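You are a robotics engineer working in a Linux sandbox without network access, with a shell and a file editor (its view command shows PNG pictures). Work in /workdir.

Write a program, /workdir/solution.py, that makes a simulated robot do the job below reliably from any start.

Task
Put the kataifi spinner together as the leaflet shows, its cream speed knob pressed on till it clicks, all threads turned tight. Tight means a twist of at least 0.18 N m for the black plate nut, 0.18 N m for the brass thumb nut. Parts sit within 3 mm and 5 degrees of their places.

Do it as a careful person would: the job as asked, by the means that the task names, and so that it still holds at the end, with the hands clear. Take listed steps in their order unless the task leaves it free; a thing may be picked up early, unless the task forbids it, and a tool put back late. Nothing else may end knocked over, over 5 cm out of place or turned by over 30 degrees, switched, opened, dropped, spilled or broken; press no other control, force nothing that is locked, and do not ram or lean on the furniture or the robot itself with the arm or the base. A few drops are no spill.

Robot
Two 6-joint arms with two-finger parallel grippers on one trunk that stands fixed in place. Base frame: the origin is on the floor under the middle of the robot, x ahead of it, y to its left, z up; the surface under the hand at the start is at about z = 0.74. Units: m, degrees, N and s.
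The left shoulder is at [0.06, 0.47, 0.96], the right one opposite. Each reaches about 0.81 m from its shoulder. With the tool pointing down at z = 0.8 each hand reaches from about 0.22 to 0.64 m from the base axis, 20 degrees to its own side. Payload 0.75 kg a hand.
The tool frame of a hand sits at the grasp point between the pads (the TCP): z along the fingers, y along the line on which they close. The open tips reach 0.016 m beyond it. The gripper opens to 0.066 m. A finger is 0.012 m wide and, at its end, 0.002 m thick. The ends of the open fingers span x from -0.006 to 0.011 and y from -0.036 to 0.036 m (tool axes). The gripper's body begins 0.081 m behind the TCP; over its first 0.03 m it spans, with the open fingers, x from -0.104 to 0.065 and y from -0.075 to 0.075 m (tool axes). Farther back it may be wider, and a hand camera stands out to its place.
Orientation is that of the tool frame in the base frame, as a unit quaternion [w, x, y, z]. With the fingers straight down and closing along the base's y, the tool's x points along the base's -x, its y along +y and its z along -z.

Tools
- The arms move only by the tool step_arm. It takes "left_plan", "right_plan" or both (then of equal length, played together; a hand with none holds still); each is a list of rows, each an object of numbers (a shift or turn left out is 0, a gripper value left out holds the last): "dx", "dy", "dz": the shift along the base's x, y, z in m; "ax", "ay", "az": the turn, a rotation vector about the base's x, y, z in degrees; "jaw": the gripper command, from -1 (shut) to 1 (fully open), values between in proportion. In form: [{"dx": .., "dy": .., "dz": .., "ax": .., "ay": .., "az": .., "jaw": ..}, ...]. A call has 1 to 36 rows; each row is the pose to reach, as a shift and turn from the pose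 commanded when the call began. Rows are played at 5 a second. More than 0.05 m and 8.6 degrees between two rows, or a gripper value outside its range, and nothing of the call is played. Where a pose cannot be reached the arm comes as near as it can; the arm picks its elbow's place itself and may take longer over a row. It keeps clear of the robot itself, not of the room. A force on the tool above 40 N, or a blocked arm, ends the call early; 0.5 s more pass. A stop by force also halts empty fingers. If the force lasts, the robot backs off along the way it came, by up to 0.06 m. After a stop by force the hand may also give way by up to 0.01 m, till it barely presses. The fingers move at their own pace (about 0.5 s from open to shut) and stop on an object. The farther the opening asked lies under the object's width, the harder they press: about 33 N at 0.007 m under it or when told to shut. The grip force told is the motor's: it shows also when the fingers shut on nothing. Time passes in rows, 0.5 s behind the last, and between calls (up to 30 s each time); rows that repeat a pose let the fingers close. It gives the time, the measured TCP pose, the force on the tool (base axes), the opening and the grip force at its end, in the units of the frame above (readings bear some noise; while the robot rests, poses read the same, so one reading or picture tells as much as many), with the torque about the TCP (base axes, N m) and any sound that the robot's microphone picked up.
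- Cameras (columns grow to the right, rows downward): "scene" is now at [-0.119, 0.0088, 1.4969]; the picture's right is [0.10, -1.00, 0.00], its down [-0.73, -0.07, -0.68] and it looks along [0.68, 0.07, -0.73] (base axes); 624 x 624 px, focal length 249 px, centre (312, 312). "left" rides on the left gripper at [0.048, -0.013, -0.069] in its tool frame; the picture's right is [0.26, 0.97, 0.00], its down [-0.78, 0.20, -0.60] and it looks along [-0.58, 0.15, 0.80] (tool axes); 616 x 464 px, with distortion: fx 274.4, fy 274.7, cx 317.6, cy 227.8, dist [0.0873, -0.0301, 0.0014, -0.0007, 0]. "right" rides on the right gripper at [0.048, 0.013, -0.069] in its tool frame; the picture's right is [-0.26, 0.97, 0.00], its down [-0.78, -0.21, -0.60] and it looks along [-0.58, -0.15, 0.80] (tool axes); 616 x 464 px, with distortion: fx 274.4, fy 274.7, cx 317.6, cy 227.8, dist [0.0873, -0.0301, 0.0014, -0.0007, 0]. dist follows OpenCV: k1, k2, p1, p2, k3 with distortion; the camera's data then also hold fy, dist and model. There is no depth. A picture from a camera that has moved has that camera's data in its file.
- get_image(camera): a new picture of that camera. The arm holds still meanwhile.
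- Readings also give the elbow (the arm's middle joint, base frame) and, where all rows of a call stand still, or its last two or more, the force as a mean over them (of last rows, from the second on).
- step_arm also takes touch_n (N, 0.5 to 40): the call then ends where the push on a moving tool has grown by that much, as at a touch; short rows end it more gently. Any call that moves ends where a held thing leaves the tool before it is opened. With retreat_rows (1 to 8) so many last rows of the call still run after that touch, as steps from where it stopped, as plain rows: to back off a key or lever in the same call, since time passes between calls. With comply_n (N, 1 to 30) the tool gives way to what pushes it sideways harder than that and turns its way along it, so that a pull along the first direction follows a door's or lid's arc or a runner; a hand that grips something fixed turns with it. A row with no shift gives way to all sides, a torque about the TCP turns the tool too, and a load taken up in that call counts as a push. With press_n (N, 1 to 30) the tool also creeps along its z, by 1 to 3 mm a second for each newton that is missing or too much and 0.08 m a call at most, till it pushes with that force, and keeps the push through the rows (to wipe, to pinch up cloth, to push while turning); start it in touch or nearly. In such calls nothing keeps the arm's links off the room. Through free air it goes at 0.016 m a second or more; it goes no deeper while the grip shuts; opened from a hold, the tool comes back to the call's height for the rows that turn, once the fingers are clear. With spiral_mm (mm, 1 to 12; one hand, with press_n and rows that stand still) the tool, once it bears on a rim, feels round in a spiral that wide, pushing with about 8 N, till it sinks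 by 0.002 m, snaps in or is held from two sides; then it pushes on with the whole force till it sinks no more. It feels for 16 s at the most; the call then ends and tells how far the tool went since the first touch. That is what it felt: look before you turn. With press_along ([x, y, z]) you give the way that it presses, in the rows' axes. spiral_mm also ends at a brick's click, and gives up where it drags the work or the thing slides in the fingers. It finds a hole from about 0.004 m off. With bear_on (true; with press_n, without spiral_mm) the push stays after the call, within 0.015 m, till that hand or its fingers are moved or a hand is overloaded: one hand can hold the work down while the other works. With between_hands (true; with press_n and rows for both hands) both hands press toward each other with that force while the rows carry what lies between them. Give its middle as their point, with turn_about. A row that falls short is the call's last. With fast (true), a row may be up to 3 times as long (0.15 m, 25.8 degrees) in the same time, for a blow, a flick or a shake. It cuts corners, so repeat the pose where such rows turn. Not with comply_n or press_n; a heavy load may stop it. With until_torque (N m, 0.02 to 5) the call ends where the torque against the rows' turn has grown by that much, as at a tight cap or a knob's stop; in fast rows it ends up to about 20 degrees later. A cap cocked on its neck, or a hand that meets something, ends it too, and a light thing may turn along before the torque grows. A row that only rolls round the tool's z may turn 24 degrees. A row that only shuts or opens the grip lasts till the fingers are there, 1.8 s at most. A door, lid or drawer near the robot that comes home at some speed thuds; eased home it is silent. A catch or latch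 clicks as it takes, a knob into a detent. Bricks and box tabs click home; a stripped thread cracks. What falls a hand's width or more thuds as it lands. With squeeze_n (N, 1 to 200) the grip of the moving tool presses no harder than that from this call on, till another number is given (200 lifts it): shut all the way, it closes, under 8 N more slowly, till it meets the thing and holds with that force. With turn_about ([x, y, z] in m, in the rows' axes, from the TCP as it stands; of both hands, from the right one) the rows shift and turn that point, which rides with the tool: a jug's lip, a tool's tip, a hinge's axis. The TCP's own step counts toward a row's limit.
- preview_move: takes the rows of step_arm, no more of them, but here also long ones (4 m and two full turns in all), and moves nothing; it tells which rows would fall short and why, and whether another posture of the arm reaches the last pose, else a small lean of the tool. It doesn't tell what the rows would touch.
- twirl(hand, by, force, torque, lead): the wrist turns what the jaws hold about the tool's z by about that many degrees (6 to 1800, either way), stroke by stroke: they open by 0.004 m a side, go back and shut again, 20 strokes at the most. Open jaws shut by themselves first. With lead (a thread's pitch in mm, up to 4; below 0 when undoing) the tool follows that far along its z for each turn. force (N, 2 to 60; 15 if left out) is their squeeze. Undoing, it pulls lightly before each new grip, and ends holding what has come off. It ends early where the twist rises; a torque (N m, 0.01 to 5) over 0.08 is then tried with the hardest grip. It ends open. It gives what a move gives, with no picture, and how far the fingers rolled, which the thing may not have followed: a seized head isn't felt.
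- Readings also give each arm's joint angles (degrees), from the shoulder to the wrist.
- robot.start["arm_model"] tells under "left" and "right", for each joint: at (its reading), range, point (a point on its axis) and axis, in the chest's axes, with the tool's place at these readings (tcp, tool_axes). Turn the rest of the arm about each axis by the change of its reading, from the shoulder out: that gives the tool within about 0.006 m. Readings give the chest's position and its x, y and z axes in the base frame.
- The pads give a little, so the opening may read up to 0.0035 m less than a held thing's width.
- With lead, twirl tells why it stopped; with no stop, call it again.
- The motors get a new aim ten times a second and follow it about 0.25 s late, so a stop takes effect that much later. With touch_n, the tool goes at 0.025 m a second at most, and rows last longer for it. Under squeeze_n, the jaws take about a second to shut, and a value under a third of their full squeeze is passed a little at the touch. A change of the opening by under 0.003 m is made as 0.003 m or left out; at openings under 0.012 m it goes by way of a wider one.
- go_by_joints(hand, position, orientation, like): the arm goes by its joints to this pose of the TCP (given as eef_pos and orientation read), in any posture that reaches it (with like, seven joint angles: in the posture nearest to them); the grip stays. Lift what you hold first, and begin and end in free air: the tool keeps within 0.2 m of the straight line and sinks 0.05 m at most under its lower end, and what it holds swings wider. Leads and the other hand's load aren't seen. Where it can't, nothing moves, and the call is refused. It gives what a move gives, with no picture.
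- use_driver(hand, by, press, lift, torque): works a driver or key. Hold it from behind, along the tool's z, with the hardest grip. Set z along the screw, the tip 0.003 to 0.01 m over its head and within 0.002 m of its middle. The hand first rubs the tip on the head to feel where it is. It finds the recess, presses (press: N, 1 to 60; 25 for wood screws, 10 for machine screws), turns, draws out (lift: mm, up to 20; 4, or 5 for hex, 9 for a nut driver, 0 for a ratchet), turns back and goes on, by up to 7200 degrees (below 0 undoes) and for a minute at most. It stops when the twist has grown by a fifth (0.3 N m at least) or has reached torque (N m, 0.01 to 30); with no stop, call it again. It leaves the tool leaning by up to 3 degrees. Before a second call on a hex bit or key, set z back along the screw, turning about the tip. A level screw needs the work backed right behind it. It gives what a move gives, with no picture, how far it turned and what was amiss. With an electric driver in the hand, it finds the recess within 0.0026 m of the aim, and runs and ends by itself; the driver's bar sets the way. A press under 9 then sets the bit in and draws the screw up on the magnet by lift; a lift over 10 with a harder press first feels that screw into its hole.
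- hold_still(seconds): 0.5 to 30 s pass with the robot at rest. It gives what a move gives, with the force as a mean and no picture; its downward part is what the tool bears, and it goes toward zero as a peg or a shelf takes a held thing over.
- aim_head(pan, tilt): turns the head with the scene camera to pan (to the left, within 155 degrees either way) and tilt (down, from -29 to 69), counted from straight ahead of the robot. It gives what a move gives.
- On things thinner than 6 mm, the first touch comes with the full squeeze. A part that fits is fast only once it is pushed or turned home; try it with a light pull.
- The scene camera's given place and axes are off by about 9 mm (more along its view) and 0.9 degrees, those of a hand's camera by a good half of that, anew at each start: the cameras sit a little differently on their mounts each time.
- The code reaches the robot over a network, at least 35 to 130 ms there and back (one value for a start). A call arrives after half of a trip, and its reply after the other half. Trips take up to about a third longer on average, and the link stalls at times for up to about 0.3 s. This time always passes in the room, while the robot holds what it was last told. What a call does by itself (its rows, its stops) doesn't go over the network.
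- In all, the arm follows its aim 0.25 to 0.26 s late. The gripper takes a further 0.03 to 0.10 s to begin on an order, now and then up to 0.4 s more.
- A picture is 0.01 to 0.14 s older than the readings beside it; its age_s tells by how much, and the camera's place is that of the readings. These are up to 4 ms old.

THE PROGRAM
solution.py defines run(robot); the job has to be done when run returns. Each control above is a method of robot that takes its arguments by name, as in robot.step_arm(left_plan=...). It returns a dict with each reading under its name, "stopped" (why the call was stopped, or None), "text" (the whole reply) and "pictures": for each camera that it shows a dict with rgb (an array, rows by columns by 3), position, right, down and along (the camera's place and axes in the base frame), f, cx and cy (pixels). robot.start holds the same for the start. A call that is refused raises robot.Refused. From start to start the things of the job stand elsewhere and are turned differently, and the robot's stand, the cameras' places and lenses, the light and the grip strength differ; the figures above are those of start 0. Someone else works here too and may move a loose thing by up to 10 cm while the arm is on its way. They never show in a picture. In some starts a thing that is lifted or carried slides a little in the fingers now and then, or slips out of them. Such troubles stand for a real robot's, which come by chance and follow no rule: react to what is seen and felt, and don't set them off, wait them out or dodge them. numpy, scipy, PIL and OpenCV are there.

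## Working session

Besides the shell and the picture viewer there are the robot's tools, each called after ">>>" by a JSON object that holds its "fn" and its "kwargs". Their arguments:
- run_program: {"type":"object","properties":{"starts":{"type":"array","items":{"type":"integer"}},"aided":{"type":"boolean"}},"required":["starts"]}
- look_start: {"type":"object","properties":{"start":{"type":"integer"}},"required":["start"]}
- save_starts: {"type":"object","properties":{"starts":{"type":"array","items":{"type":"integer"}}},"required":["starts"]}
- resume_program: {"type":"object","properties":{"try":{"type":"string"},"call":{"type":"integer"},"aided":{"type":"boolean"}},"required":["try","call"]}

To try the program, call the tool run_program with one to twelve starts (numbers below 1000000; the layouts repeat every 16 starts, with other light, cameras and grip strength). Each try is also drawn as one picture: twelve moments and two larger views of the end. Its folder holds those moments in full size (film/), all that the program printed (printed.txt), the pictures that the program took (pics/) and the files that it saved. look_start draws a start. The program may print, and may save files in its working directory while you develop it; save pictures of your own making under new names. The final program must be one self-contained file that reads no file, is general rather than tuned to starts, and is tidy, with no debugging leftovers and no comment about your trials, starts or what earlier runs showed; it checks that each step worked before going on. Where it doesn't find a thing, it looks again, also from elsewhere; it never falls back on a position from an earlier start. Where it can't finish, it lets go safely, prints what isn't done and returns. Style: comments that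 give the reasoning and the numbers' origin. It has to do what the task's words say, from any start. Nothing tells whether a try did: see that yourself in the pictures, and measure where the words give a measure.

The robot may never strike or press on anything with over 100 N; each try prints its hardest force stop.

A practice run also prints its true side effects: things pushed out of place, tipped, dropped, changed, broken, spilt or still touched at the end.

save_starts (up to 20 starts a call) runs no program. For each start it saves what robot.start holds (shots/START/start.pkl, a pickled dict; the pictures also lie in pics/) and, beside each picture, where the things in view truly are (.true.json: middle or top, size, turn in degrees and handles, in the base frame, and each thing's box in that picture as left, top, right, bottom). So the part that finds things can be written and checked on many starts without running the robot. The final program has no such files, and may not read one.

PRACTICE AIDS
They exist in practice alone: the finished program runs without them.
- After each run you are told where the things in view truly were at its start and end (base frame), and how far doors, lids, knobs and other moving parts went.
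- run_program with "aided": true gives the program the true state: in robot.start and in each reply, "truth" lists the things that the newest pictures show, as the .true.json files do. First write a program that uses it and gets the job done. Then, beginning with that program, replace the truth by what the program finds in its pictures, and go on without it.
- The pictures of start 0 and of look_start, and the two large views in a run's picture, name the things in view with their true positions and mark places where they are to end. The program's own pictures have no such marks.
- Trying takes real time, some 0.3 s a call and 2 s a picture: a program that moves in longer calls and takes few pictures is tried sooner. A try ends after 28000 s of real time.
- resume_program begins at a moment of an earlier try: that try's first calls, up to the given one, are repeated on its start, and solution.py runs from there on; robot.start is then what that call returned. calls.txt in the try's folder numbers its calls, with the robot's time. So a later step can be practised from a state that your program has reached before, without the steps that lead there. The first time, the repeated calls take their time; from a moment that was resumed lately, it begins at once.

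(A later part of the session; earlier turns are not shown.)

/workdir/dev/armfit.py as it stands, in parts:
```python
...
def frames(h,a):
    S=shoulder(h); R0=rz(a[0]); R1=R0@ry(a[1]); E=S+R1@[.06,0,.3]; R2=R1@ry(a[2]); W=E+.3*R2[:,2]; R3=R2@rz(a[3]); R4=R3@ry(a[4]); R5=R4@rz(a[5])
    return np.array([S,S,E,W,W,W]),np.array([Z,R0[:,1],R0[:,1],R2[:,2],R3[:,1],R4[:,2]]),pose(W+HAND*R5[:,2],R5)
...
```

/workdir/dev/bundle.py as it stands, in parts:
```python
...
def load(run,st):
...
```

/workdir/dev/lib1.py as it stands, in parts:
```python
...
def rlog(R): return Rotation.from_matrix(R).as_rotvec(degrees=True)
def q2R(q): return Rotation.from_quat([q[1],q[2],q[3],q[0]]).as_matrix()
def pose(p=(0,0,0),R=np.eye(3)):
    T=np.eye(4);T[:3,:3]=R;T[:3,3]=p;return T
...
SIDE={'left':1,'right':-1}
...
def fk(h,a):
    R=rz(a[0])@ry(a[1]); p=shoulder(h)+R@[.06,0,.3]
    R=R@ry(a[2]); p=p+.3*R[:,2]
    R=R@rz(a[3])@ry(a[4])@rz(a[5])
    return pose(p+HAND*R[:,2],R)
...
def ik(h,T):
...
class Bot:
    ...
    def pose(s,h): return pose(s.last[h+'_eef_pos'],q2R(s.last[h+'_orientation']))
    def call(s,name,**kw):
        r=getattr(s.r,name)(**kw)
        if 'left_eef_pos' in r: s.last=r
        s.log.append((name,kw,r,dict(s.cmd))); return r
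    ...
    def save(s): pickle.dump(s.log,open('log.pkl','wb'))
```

View /workdir/v/a.png

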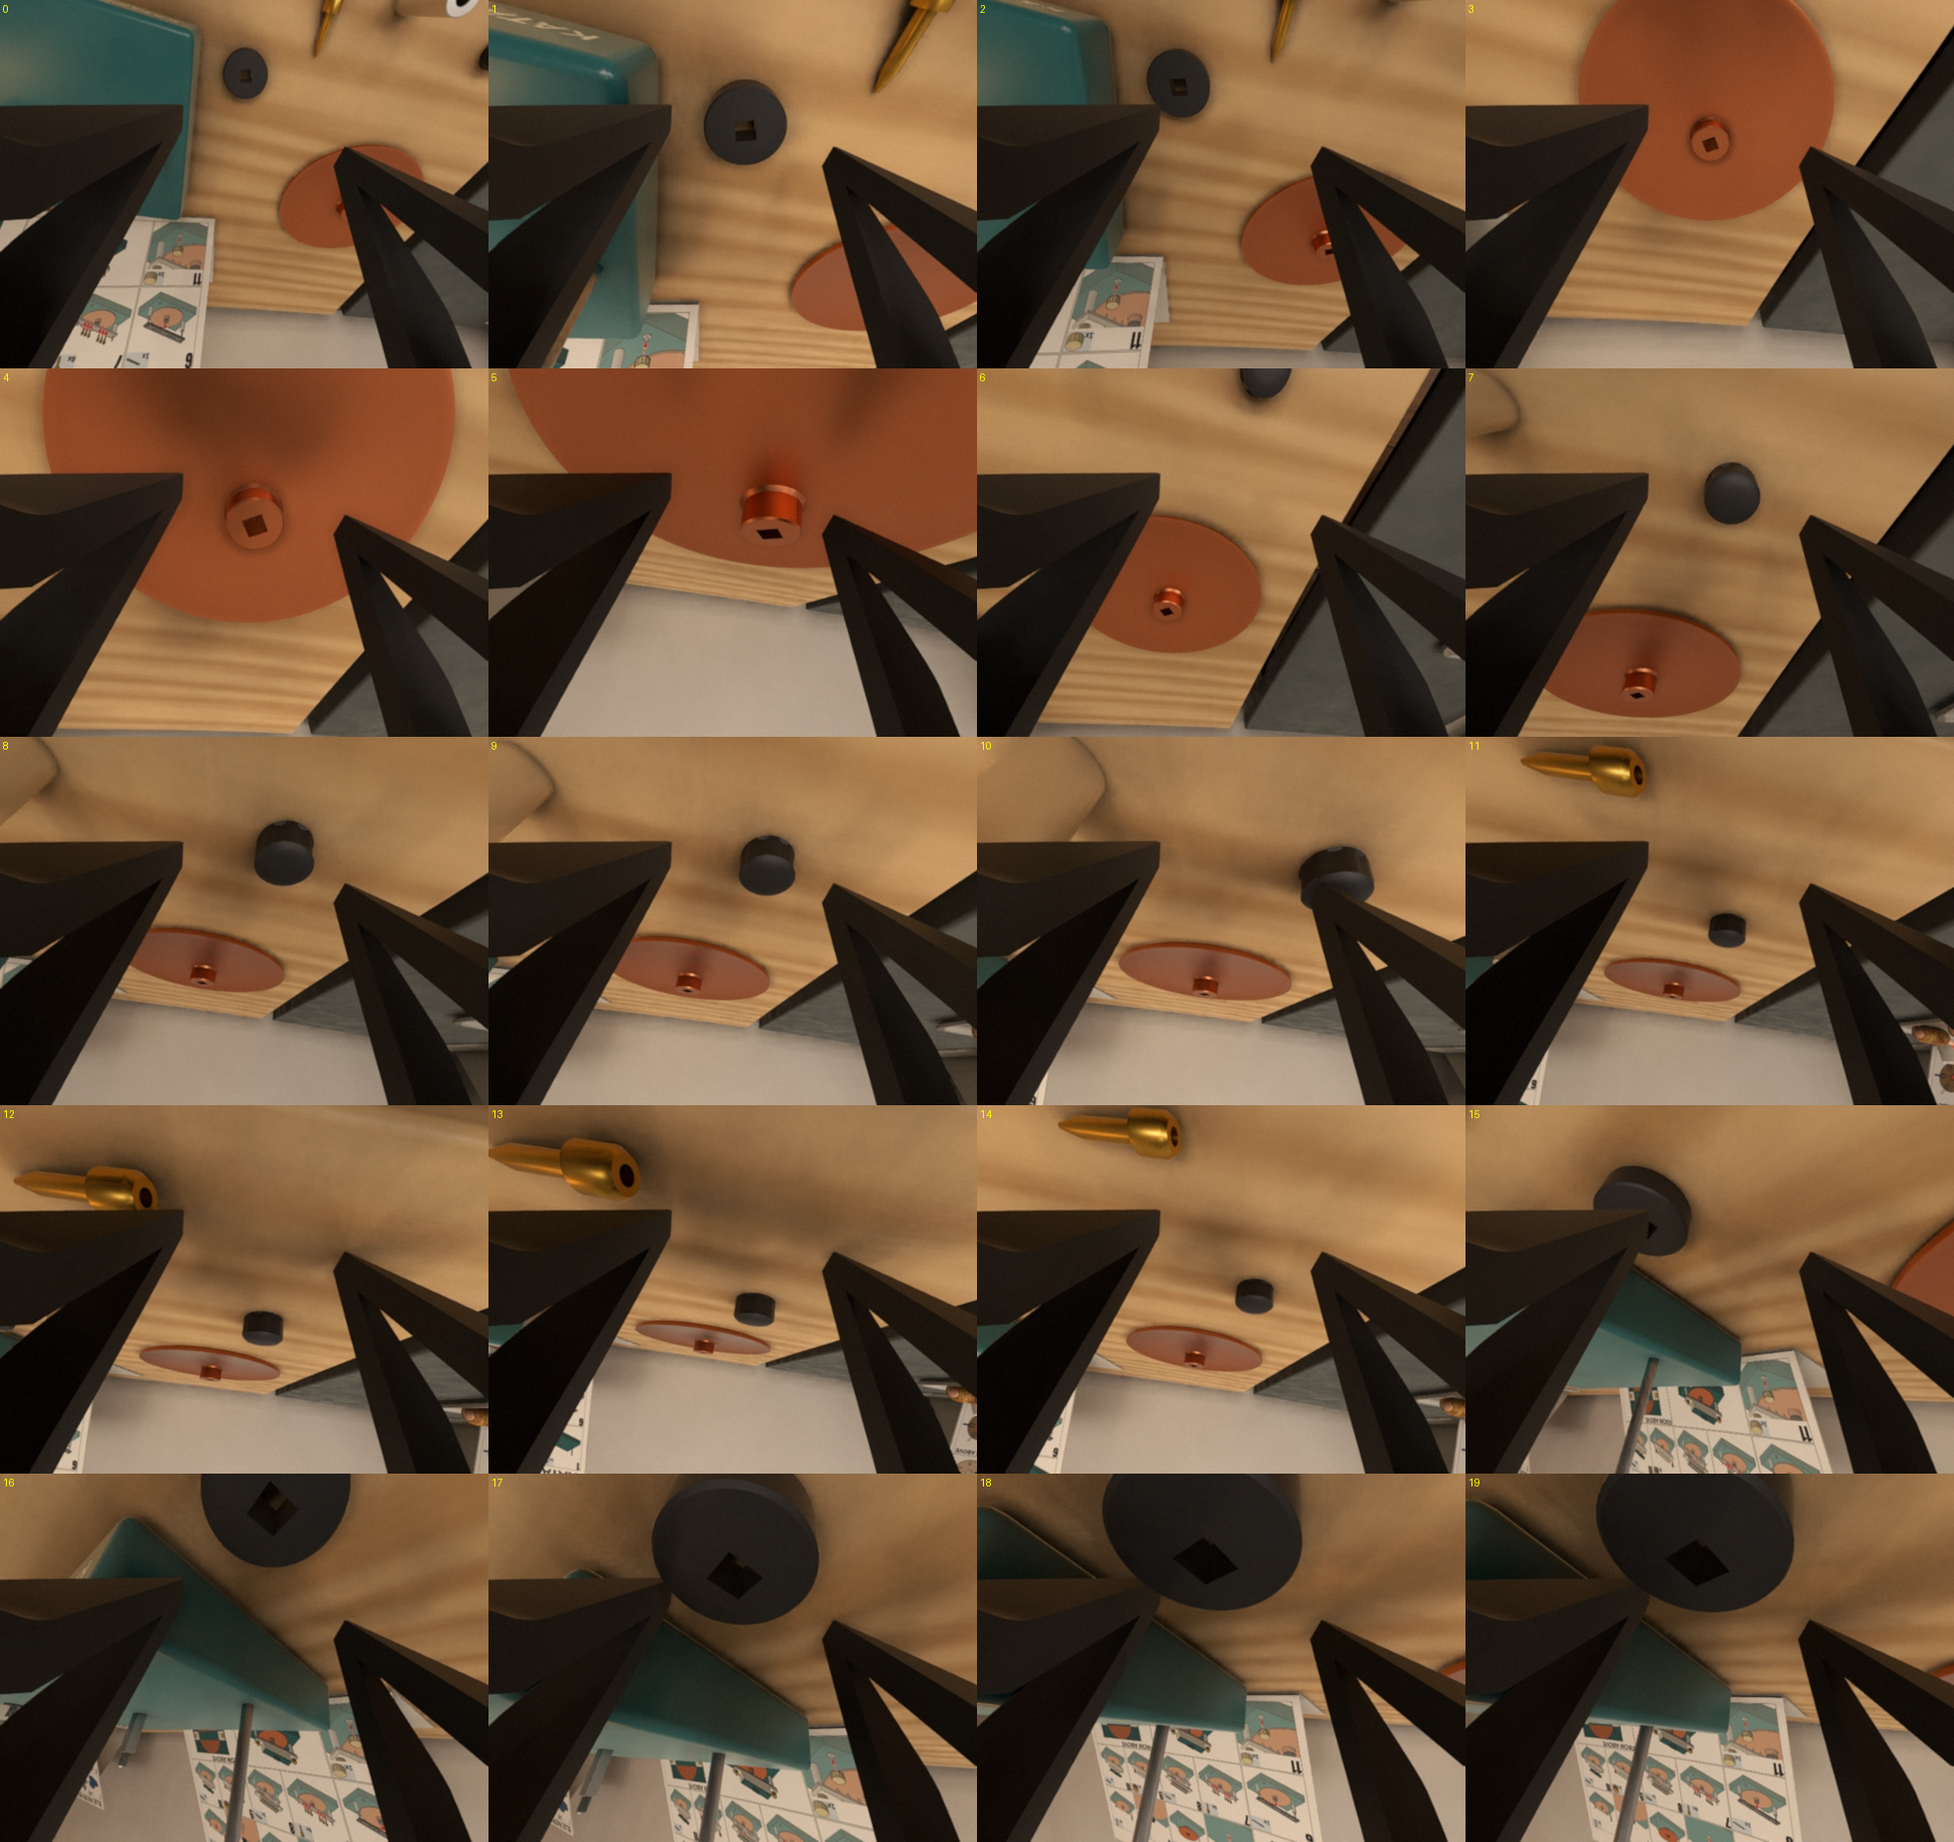

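View /workdir/v/b.png

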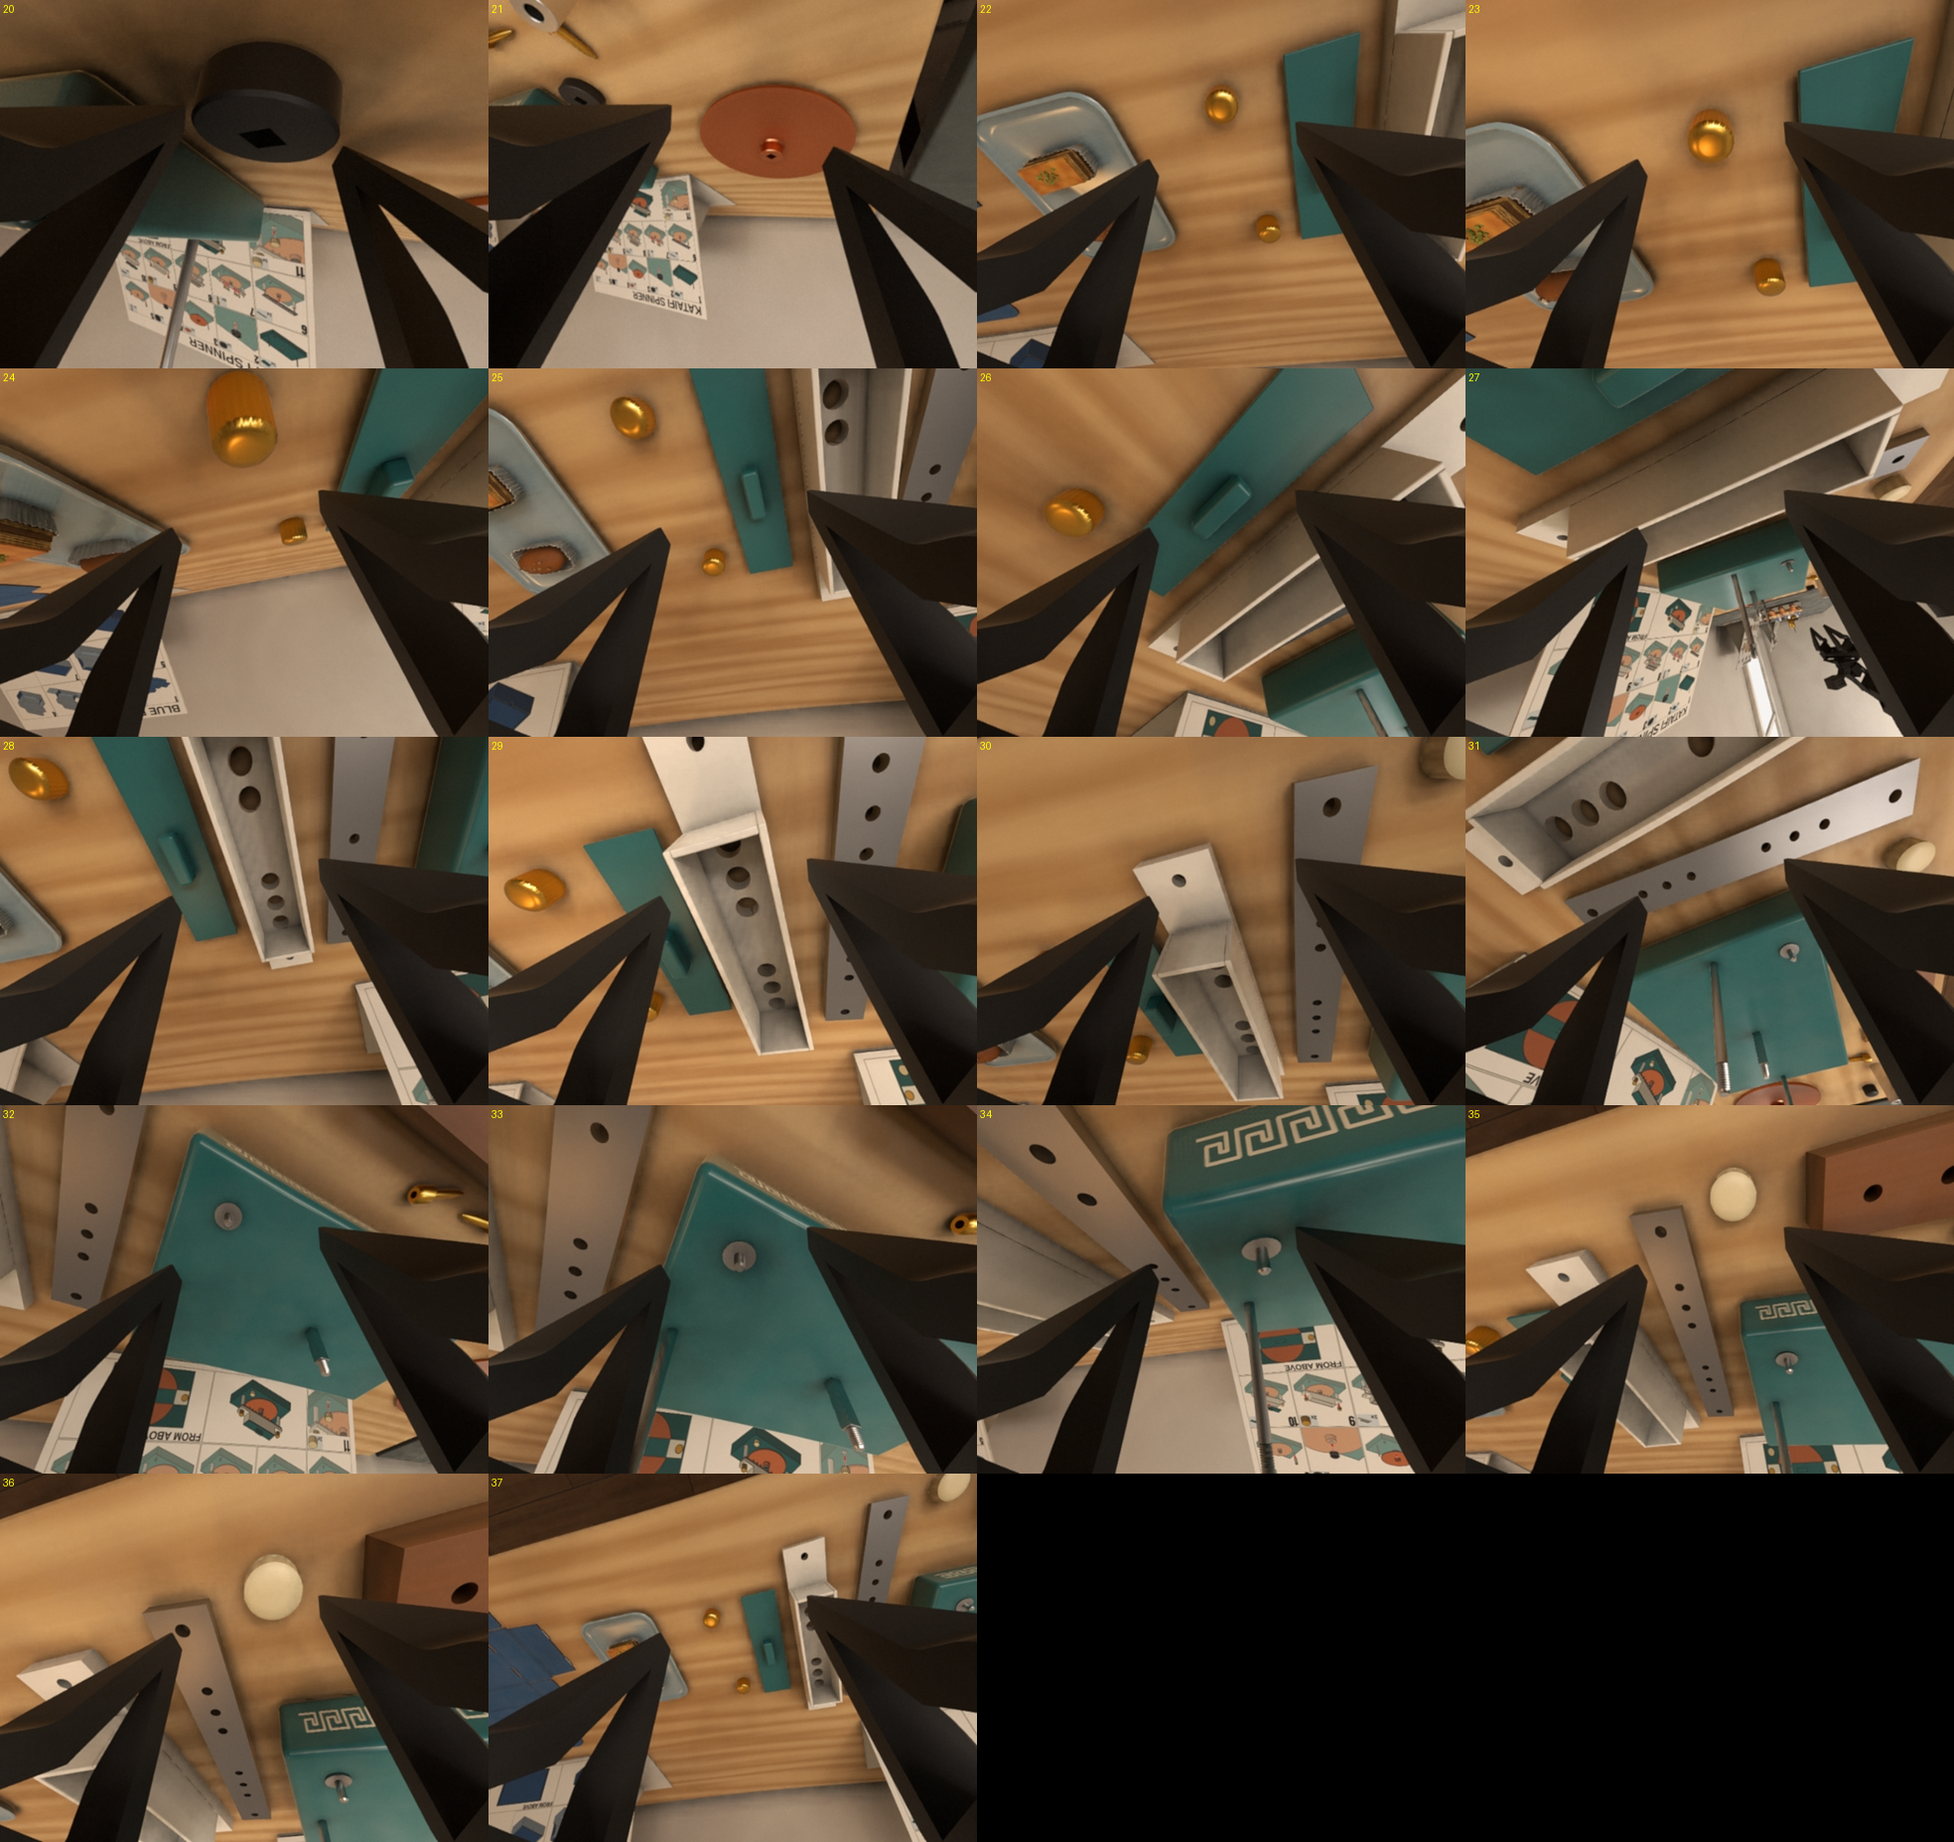

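```bash
cd /workdir/dev; cat > t.py <<'E'
from armfit import *
L=pickle.load(open('runs/005_start0/log.pkl','rb'))
h='left'
def jac(h,a):
    P,A,T=frames(h,a); return np.r_[np.cross(A,T[:3,3]-P).T,A.T]
for n,kw,r,c in L:
    if n=='step_arm' and h+'_plan' in kw:
        T=pose(r[h+'_eef_pos'],q2R(r[h+'_orientation'])); a=ik(h,T); e=ik(h,c[h])-a
        tau=-jac(h,a).T@np.r_[r[h+'_force'],r[h+'_torque']]
        print(f"{r['clock']:6.1f} {len(kw[h+'_plan']):2d}",a.round(0),'e',e.round(2),'tau',tau.round(2),'dp',((c[h]-T)[:3,3]*1e3).round(1),'dr',rlog(c[h][:3,:3]@T[:3,:3].T).round(1))
print(L[1][2]['text'])
E
python t.py
```

```text
   2.2  8 [-16. -20. 112.  -1.  88. -17.] e [ 0.14 -0.38  1.12  0.63 -0.43  0.35] tau [0.24 0.19 2.59 0.36 1.57 0.11] dp [-2.3  3.6 -4.2] dr [ 0.7  0.1 -0.2]
   6.5  7 [-33.  10.  92. -20.  59.  -1.] e [-0.55  0.37 -0.8   0.87 -0.55 -0.39] tau [ 0.68 -0.97 -3.7  -0.23 -2.26  0.1 ] dp [ 2.9 -4.1  1.8] dr [ 0.2 -1.1 -0.2]
   8.8  2 [-43.  -3. 111. -11.  45.  -8.] e [-0.83 -0.96  1.15  1.76 -1.23 -1.78] tau [-0.64  0.01  2.9  -0.12  1.75 -0.11] dp [-2.9  1.   0.7] dr [ 0.1 -1.2  0.4]
  11.4  4 [-40. -29. 138.  -3.  43. -27.] e [-0.31 -0.    1.    1.66 -0.78 -2.12] tau [ 0.41  0.35  2.32  0.14  1.13 -0.12] dp [-0.3  3.5 -5.4] dr [ 0.6 -0.2  1. ]
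  15.9 13 [-59. -17. 122.  30.  57.  31.] e [-1.45  0.23  0.64  3.11 -0.85 -3.02] tau [-1.   -0.59 -2.95  0.49 -1.49  0.18] dp [ 0.6 -4.  -0. ] dr [-0.1 -2.2 -0.2]
  19.8 10 [-27.  27.  62. -11.  91.  20.] e [-0.37 -0.57  0.65  0.8  -1.22 -0.45] tau [ 0.72 -1.77 -4.34 -0.19 -2.95 -0.07] dp [ 1.  -1.1  1.1] dr [ 0.2 -1.3  0.3]
  23.1  6 [-26.  33.  56.  -9. 102.  69.] e [-0.08 -1.36  1.94  1.23 -2.33  0.52] tau [ 0.92 -1.31 -4.04  0.17 -2.92  0.08] dp [2.1 2.6 0.2] dr [ 0.2 -2.1 -0.2]
  25.6  3 [ -9.  41.  43. -20. 114.  74.] e [-0.29 -2.07  3.04  0.79 -2.93  1.29] tau [ 0.32 -1.15 -3.82 -0.47 -3.4   0.15] dp [-0.2 -1.3  0.9] dr [-0.1 -2.2 -0.4]
  28.3  4 [-17.  32.  55. -12.  96.  91.] e [-0.51 -3.41  3.95  0.94 -3.85  0.6 ] tau [-1.47  0.95  4.54 -0.05  3.84  0.1 ] dp [-2.6 -0.7  8.3] dr [-0.2 -3.4 -0.2]
  31.0  3 [ -1.  35.  54. -19. 112.  99.] e [-0.04 -1.9   2.8   0.5  -3.22  1.25] tau [ 1.08 -0.72 -3.14 -0.18 -2.44  0.19] dp [ 0.7 -0.1 -0.5] dr [ 0.  -2.5 -0.1]
  34.3  7 [-12.  30.  72. -26.  75. 141.] e [-0.14 -2.83  3.21 -0.97 -3.75  1.56] tau [-1.47  0.04  3.92  0.21  3.28  0.1 ] dp [-0.7 -2.3  9.6] dr [-1.2 -3.5  0.3]
  37.2  5 [-19.   7.  98.  -9.  47. 153.] e [-0.06 -2.12  2.91 -0.92 -4.08  1.52] tau [-0.21  0.2   3.34  0.29  2.07  0.12] dp [-2.1 -0.4  5.2] dr [-1.1 -3.2 -0.5]
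  41.0  9 [ -1.   1. 106. -33.  77. 122.] e [ 0.22 -1.91  2.37 -0.57 -2.71  0.39] tau [-0.76 -0.05  3.13  0.38  2.17 -0.16] dp [-2.   1.1 -0.1] dr [-0.1 -2.   1.5]
  44.1  6 [-36.  16.  91.  11.  60.  92.] e [-0.35 -0.62  1.48  2.08 -3.4  -1.85] tau [-0.08 -0.73 -3.41  0.22 -2.16 -0.09] dp [ 5.  -1.4  0.6] dr [-0.6 -3.   0.1]
  46.6  3 [-32. -10. 127.  17.  35. 107.] e [ 0.14 -1.46  2.83  2.84 -3.91 -2.43] tau [0.61 0.09 2.47 0.15 1.43 0.14] dp [-1.3  3.5 -1. ] dr [-0.8 -2.7 -0.2]
  52.1 18 [-24.  25.  73. -20.  76.   8.] e [ 0.06 -0.11 -0.11  0.5  -0.78 -0.4 ] tau [ 1.15 -1.06 -4.05 -0.4  -2.8  -0.13] dp [3.7 0.9 1.3] dr [ 0.1 -0.9  0.6]
  54.3  8 [-21.  40.  50. -37.  94. -36.] e [ 0.34  0.64 -1.58 -0.19  1.03 -0.12] tau [ 2.84 -1.35 -3.9  -0.39 -3.51 -0.14] dp [2.6 1.9 2.6] dr [-0.2  0.  -0.2]
  57.2  5 [-39.  22.  75.  -9.  62. -51.] e [-0.03 -1.29  0.38  0.29 -0.04 -0.45] tau [-0.13 -0.18  3.49  0.13  2.74 -0.08] dp [-1.4  1.9  9.5] dr [-0.5 -0.8  0.4]
  59.9  4 [-55.  22.  75.   2.  84. -70.] e [-0.09 -0.64 -0.54 -0.03  0.53 -0.5 ] tau [-0.62 -1.11  0.15 -0.28  0.75 -0.13] dp [-0.6 -0.5  7.9] dr [-0.6 -0.4  0.4]
  62.4  3 [-57.  39.  53.  25.  89. -79.] e [-0.19  0.66 -1.81  0.07  0.76 -0.57] tau [-1.92 -1.29 -4.08  0.13 -3.4  -0.1 ] dp [ 0.6 -3.9  3.4] dr [-0.6 -0.5  0.6]
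  66.2 10 [ -45.   43.   32.    2.  107. -135.] e [ 0.84 -2.09  3.55 -1.73 -2.85 -0.24] tau [ 0.09 -2.64 -4.54  0.02 -4.   -0.08] dp [1.4 1.4 1.3] dr [-2.2  0.2  0.6]
  68.7  3 [ -54.    8.   88.    8.   69. -136.] e [ 0.42 -1.84  2.17 -1.2  -2.29  0.69] tau [-0.13  0.28  3.09 -0.2   2.2  -0.03] dp [-2.6  2.   2.8] dr [-2.1 -0.2 -0.4]
  71.8  6 [ -24.   22.   84.  -29.   51. -111.] e [ 0.54  0.07  0.01 -2.79 -0.97  2.72] tau [ 0.82 -0.11 -3.25 -0.33 -2.36  0.01] dp [ 4.3 -2.2  4. ] dr [-2.  -1.1 -0.4]
  75.5  8 [ -11.    0.  120.  -48.   33. -143.] e [ 1.05 -0.62  1.76 -6.33 -1.11  6.11] tau [-0.36 -0.44  2.71  0.24  1.3  -0.18] dp [0.5 2.9 2. ] dr [-2.  -1.8  0.6]
  81.0 18 [-15. -16. 115. -12.  76. -43.] e [-0.28 -0.23 -0.13  0.08 -0.13  0.73] tau [-0.34 -1.59 -1.72 -0.27 -0.02  0.13] dp [ 0.2 -1.2  1.8] dr [-0.  -0.6 -1. ]
  82.6  5 [-16. -20. 113.  -1.  88. -17.] e [-0.75 -0.52  0.31  0.84 -0.63  0.25] tau [-0.16 -1.34 -1.22 -0.01  0.29  0.1 ] dp [ 0.1 -0.4  0.6] dr [ 0.6 -1.  -1. ]
  84.2  4 [-14. -10. 116.   8.  44. -17.] e [ 0.09  0.67  0.64  1.7  -1.05 -1.83] tau [ 0.46  1.8   2.33  0.02  0.71 -0.02] dp [ 1.9  3.9 -6.5] dr [ 0.7 -0.1  1. ]
  85.4  3 [-14.  -9. 116.   8.  44. -18.] e [ 0.06  0.65  0.45  1.51 -0.65 -1.48] tau [0.82 1.59 1.52 0.23 0.3  0.02] dp [ 1.4  3.5 -5.9] dr [0.7 0.1 0.8]
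  87.0  3 [-13.  -9. 117.   8.  44. -17.] e [-0.08  0.65  0.33  1.9  -0.45 -1.82] tau [0.54 1.35 1.89 0.15 0.71 0.08] dp [ 1.4  3.5 -5.3] dr [1.  0.1 0.8]
  88.5  3 [-13.  -9. 117.   8.  44. -18.] e [-0.07  0.62  0.17  1.45 -0.46 -1.54] tau [ 0.    0.31 -0.09 -0.08 -0.17 -0.1 ] dp [ 1.9  2.4 -4.1] dr [0.6 0.  0.8]
  90.1  3 [-13.  -9. 117.   8.  43. -18.] e [-0.07  0.58  0.19  1.65 -0.26 -1.52] tau [0.66 1.04 1.46 0.22 0.49 0.07] dp [ 1.3  3.1 -4.3] dr [0.9 0.2 0.7]
  91.7  4 [-16. -20. 113.  -1.  88. -16.] e [-0.74 -0.2   0.24  0.54 -0.25 -0.18] tau [-0.19 -1.07 -1.39 -0.11 -0.1   0.14] dp [-0.7 -1.2 -0.4] dr [ 0.5 -0.3 -0.6]
clock: 2.2
left_eef_pos: [0.3023, 0.3964, 1.0542]
left_orientation: [0.001, -0.002, 1.0, -0.006]
left_force: [6.7, -3.5, 3.2]
left_torque: [-0.08, -0.06, 0.11]
left_opening: 0.066
left_grip_force: 0.2
left_joint angles: [16.5, -20.2, 0.0, 111.8, 0.6, 88.2, 16.6]
left_elbow: [0.014, 0.4839, 1.2621]
right_eef_pos: [0.3351, -0.1089, 0.9892]
right_orientation: [-0.007, -0.004, 1.0, -0.009]
right_force: [1.8, 1.8, 0.6]
right_torque: [0.01, 0.03, 0.02]
right_opening: 0.066
right_grip_force: 0.0
right_joint angles: [52.7, 20.3, 0.0, 75.8, 0.0, 85.2, 52.3]
right_elbow: [0.1569, -0.343, 1.2211]
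left joints allow a turn about the tool's z of: [190.0, -160.0]
chest position: [-0.0, -0.0, 0.96]
chest axes: [[1.0, 0.0, 0.0], [0.0, 1.0, 0.0], [0.0, 0.0, 1.0]]
head pan, tilt: [5.7, 47.0]
```

```bash
cd /workdir; cat dev/lib1.py - > solution.py <<'E'

def R2q(R): x,y,z,w=Rotation.from_matrix(R).as_quat(); return [float(w),float(x),float(y),float(z)]
def row(T,C): return dict(zip(('dx','dy','dz','ax','ay','az'),map(float,np.r_[T[:3,3]-C[:3,3],rlog(T[:3,:3]@C[:3,:3].T)])))
def run(robot):
    b=Bot(robot); rng=np.random.default_rng(1)
    try:
        for a in ([-25,10,80,0,75,0],[-40,40,45,10,70,60],[0,-15,120,-30,50,-40],[-20,25,55,30,100,20]):
            A={'left':np.array(a,float),'right':np.array(a,float)*[-1,1,1,-1,1,-1]}
            for h in SIDE:
                T=fk(h,A[h]); b.cmd[h]=T
                r=b.call('go_by_joints',hand=h,position=[float(v) for v in T[:3,3]],orientation=R2q(T[:3,:3]))
                print(r['clock'],h,T[:3,3].round(3),(A[h]-ik(h,b.pose(h))).round(2),r['text'].split('\n')[0],r['text'].split('\n')[-1])
            for s in (.5,1,3): b.call('hold_still',seconds=s)
            d={h:np.zeros(6) for h in SIDE}
            for i in range(36):
                kw={}
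                for h in SIDE:
                    if i%3!=2: d[h]=.8*d[h]+rng.normal(0,.6,6)
                    T=fk(h,A[h]+d[h]); kw[h+'_plan']=[row(T,b.cmd[h])]*(1 if i<24 else 2); b.cmd[h]=T
                b.call('step_arm',**kw)
    finally: b.save()
E
```

```text
(no output)
```

>>> {"fn": "run_program", "kwargs": {"starts": [0,5], "aided": true}}

```text
start 0: the program crashed; ended at 43 s after 43 calls; force stops 0; side effects: none; picture: runs/006_start0/film.png
truly, at the start (base frame, m): spinner base middle [0.529, 0.078, 0.815], turned -91.0 degrees; black drive hub middle [0.455, 0.285, 0.747], turned -165.0 degrees; copper hot plate middle [0.605, 0.478, 0.751], turned -58.0 degrees; spacer sleeve middle [0.371, 0.412, 0.771], turned 9.0 degrees; spacer sleeve middle [0.315, 0.268, 0.771], turned -144.0 degrees; brass nozzle middle [0.378, 0.272, 0.745], turned -7.0 degrees; brass nozzle middle [0.292, 0.445, 0.746], turned -168.0 degrees; brass nozzle middle [0.38, 0.174, 0.746], turned -171.0 degrees; brass nozzle middle [0.403, 0.348, 0.746], turned -87.0 degrees; brass nozzle middle [0.381, 0.112, 0.746], turned 23.0 degrees; brass nozzle middle [0.287, 0.08, 0.746], turned -125.0 degrees; nozzle bar middle [0.476, -0.137, 0.745], turned -4.0 degrees; white batter hopper middle [0.496, -0.22, 0.768], turned 2.0 degrees; hopper lid middle [0.49, -0.295, 0.754], turned 0.0 degrees; black plate nut middle [0.388, 0.524, 0.749], turned -156.0 degrees; brass thumb nut middle [0.412, -0.373, 0.752], turned -113.0 degrees
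truly, at the end (base frame, m): spinner base middle [0.529, 0.078, 0.815], turned -91.0 degrees; black drive hub middle [0.455, 0.285, 0.747], turned -165.0 degrees; copper hot plate middle [0.605, 0.478, 0.751], turned -58.0 degrees; spacer sleeve middle [0.371, 0.412, 0.771], turned 9.0 degrees; spacer sleeve middle [0.315, 0.268, 0.771], turned -144.0 degrees; brass nozzle middle [0.378, 0.272, 0.745], turned -7.0 degrees; brass nozzle middle [0.292, 0.445, 0.746], turned -168.0 degrees; brass nozzle middle [0.38, 0.174, 0.746], turned -171.0 degrees; brass nozzle middle [0.403, 0.348, 0.746], turned -87.0 degrees; brass nozzle middle [0.381, 0.112, 0.746], turned 23.0 degrees; brass nozzle middle [0.287, 0.08, 0.746], turned -125.0 degrees; nozzle bar middle [0.476, -0.137, 0.745], turned -4.0 degrees; white batter hopper middle [0.496, -0.22, 0.768], turned 2.0 degrees; hopper lid middle [0.49, -0.295, 0.754], turned 0.0 degrees; black plate nut middle [0.388, 0.524, 0.749], turned -156.0 degrees; brass thumb nut middle [0.412, -0.373, 0.752], turned -113.0 degrees
1.4 left [0.48  0.274 1.052] [-0.02 -1.81 -0.81  0.14 -0.34  0.22] clock: 1.4 head pan, tilt: [5.7, 47.0]
2.9 right [ 0.48  -0.274  1.052] [-0.05 -1.5  -0.32  0.02  0.01 -0.28] clock: 2.9 head pan, tilt: [5.7, 47.0]
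43.3 left [0.557 0.095 0.999] [-0.02 -0.55 -1.16  0.04 -0.26  0.13] clock: 43.3 head pan, tilt: [5.7, 47.0]
Traceback (most recent call last):
  File "solution.py", line 74, in run
    r=b.call('go_by_joints',hand=h,position=[float(v) for v in T[:3,3]],orientation=R2q(T[:3,:3]))
  File "solution.py", line 39, in call
    r=getattr(s.r,name)(**kw)
Refused: it found no way there; nothing moved

start 5: the program crashed; ended at 43 s after 43 calls; force stops 0; side effects: none; picture: runs/006_start5/film.png
truly, at the start (base frame, m): spinner base middle [0.48, -0.021, 0.815], turned 86.0 degrees; black drive hub middle [0.296, 0.182, 0.747], turned -111.0 degrees; copper hot plate middle [0.553, 0.318, 0.751], turned 56.0 degrees; spacer sleeve middle [0.304, 0.363, 0.771], turned -85.0 degrees; spacer sleeve middle [0.374, 0.309, 0.771], turned -141.0 degrees; brass nozzle middle [0.335, -0.126, 0.745], turned -165.0 degrees; brass nozzle middle [0.318, -0.175, 0.746], turned 86.0 degrees; brass nozzle middle [0.259, 0.113, 0.746], turned 131.0 degrees; brass nozzle middle [0.364, -0.009, 0.745], turned 175.0 degrees; brass nozzle middle [0.334, 0.025, 0.745], turned 133.0 degrees; brass nozzle middle [0.249, -0.002, 0.746], turned 176.0 degrees; nozzle bar middle [0.445, -0.275, 0.745], turned 0.0 degrees; white batter hopper middle [0.464, -0.34, 0.768], turned 2.0 degrees; hopper lid middle [0.48, -0.479, 0.754], turned 171.0 degrees; black plate nut middle [0.262, 0.293, 0.749], turned -60.0 degrees; brass thumb nut middle [0.315, -0.437, 0.752], turned -124.0 degrees
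truly, at the end (base frame, m): spinner base middle [0.48, -0.021, 0.815], turned 86.0 degrees; black drive hub middle [0.296, 0.182, 0.747], turned -111.0 degrees; copper hot plate middle [0.553, 0.318, 0.751], turned 56.0 degrees; spacer sleeve middle [0.304, 0.363, 0.771], turned -85.0 degrees; spacer sleeve middle [0.374, 0.309, 0.771], turned -141.0 degrees; brass nozzle middle [0.335, -0.126, 0.745], turned -165.0 degrees; brass nozzle middle [0.318, -0.175, 0.746], turned 86.0 degrees; brass nozzle middle [0.259, 0.113, 0.746], turned 131.0 degrees; brass nozzle middle [0.364, -0.009, 0.745], turned 175.0 degrees; brass nozzle middle [0.334, 0.025, 0.745], turned 133.0 degrees; brass nozzle middle [0.249, -0.002, 0.746], turned 176.0 degrees; nozzle bar middle [0.445, -0.275, 0.745], turned 0.0 degrees; white batter hopper middle [0.464, -0.34, 0.768], turned 2.0 degrees; hopper lid middle [0.48, -0.479, 0.754], turned 171.0 degrees; black plate nut middle [0.262, 0.293, 0.749], turned -60.0 degrees; brass thumb nut middle [0.315, -0.437, 0.752], turned -124.0 degrees
1.5 left [0.48  0.274 1.052] [ 0.26 -1.85  0.25 -0.23 -0.5   0.41] clock: 1.5 head pan, tilt: [-1.8, 57.5]
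2.9 right [ 0.48  -0.274  1.052] [-0.1  -0.41 -0.05  0.13 -0.42 -0.43] clock: 2.9 head pan, tilt: [-1.8, 57.5]
42.6 left [0.557 0.095 0.999] [-0.2  -0.59 -1.02  0.47 -0.18  0.05] clock: 42.6 head pan, tilt: [-1.8, 57.5]
Traceback (most recent call last):
  File "solution.py", line 74, in run
    r=b.call('go_by_joints',hand=h,position=[float(v) for v in T[:3,3]],orientation=R2q(T[:3,:3]))
  File "solution.py", line 39, in call
    r=getattr(s.r,name)(**kw)
Refused: it found no way there; nothing moved
```

```bash
cd /workdir/dev; cat > t.py <<'E'
from armfit import *
for st in (0,5):
  L=pickle.load(open(f'runs/006_start{st}/log.pkl','rb'))
  import matplotlib; matplotlib.use('Agg'); import matplotlib.pyplot as plt
  if st==0: fig,ax=plt.subplots(6,2,figsize=(16,12))
  h='left'; t=[];C=[];A=[]
  for n,kw,r,c in L[2:-1]:
        T=pose(r[h+'_eef_pos'],q2R(r[h+'_orientation'])); a=ik(h,T); t.append(r['clock']); C.append(ik(h,c[h])); A.append(a)
  C=np.array(C);A=np.array(A)
  for j in range(6): x=ax[j,int(st>0)]; x.plot(t,C[:,j],'r.-',drawstyle='steps-pre'); x.plot(t,A[:,j],'b.-'); x.grid()
plt.tight_layout(); plt.savefig('v/a.png',dpi=80)
E
python t.py
```

```text
Traceback (most recent call last):
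  File "/workdir/dev/t.py", line 4, in <module>
    import matplotlib; matplotlib.use('Agg'); import matplotlib.pyplot as plt
    ^^^^^^^^^^^^^^^^^
ModuleNotFoundError: No module named 'matplotlib'
```

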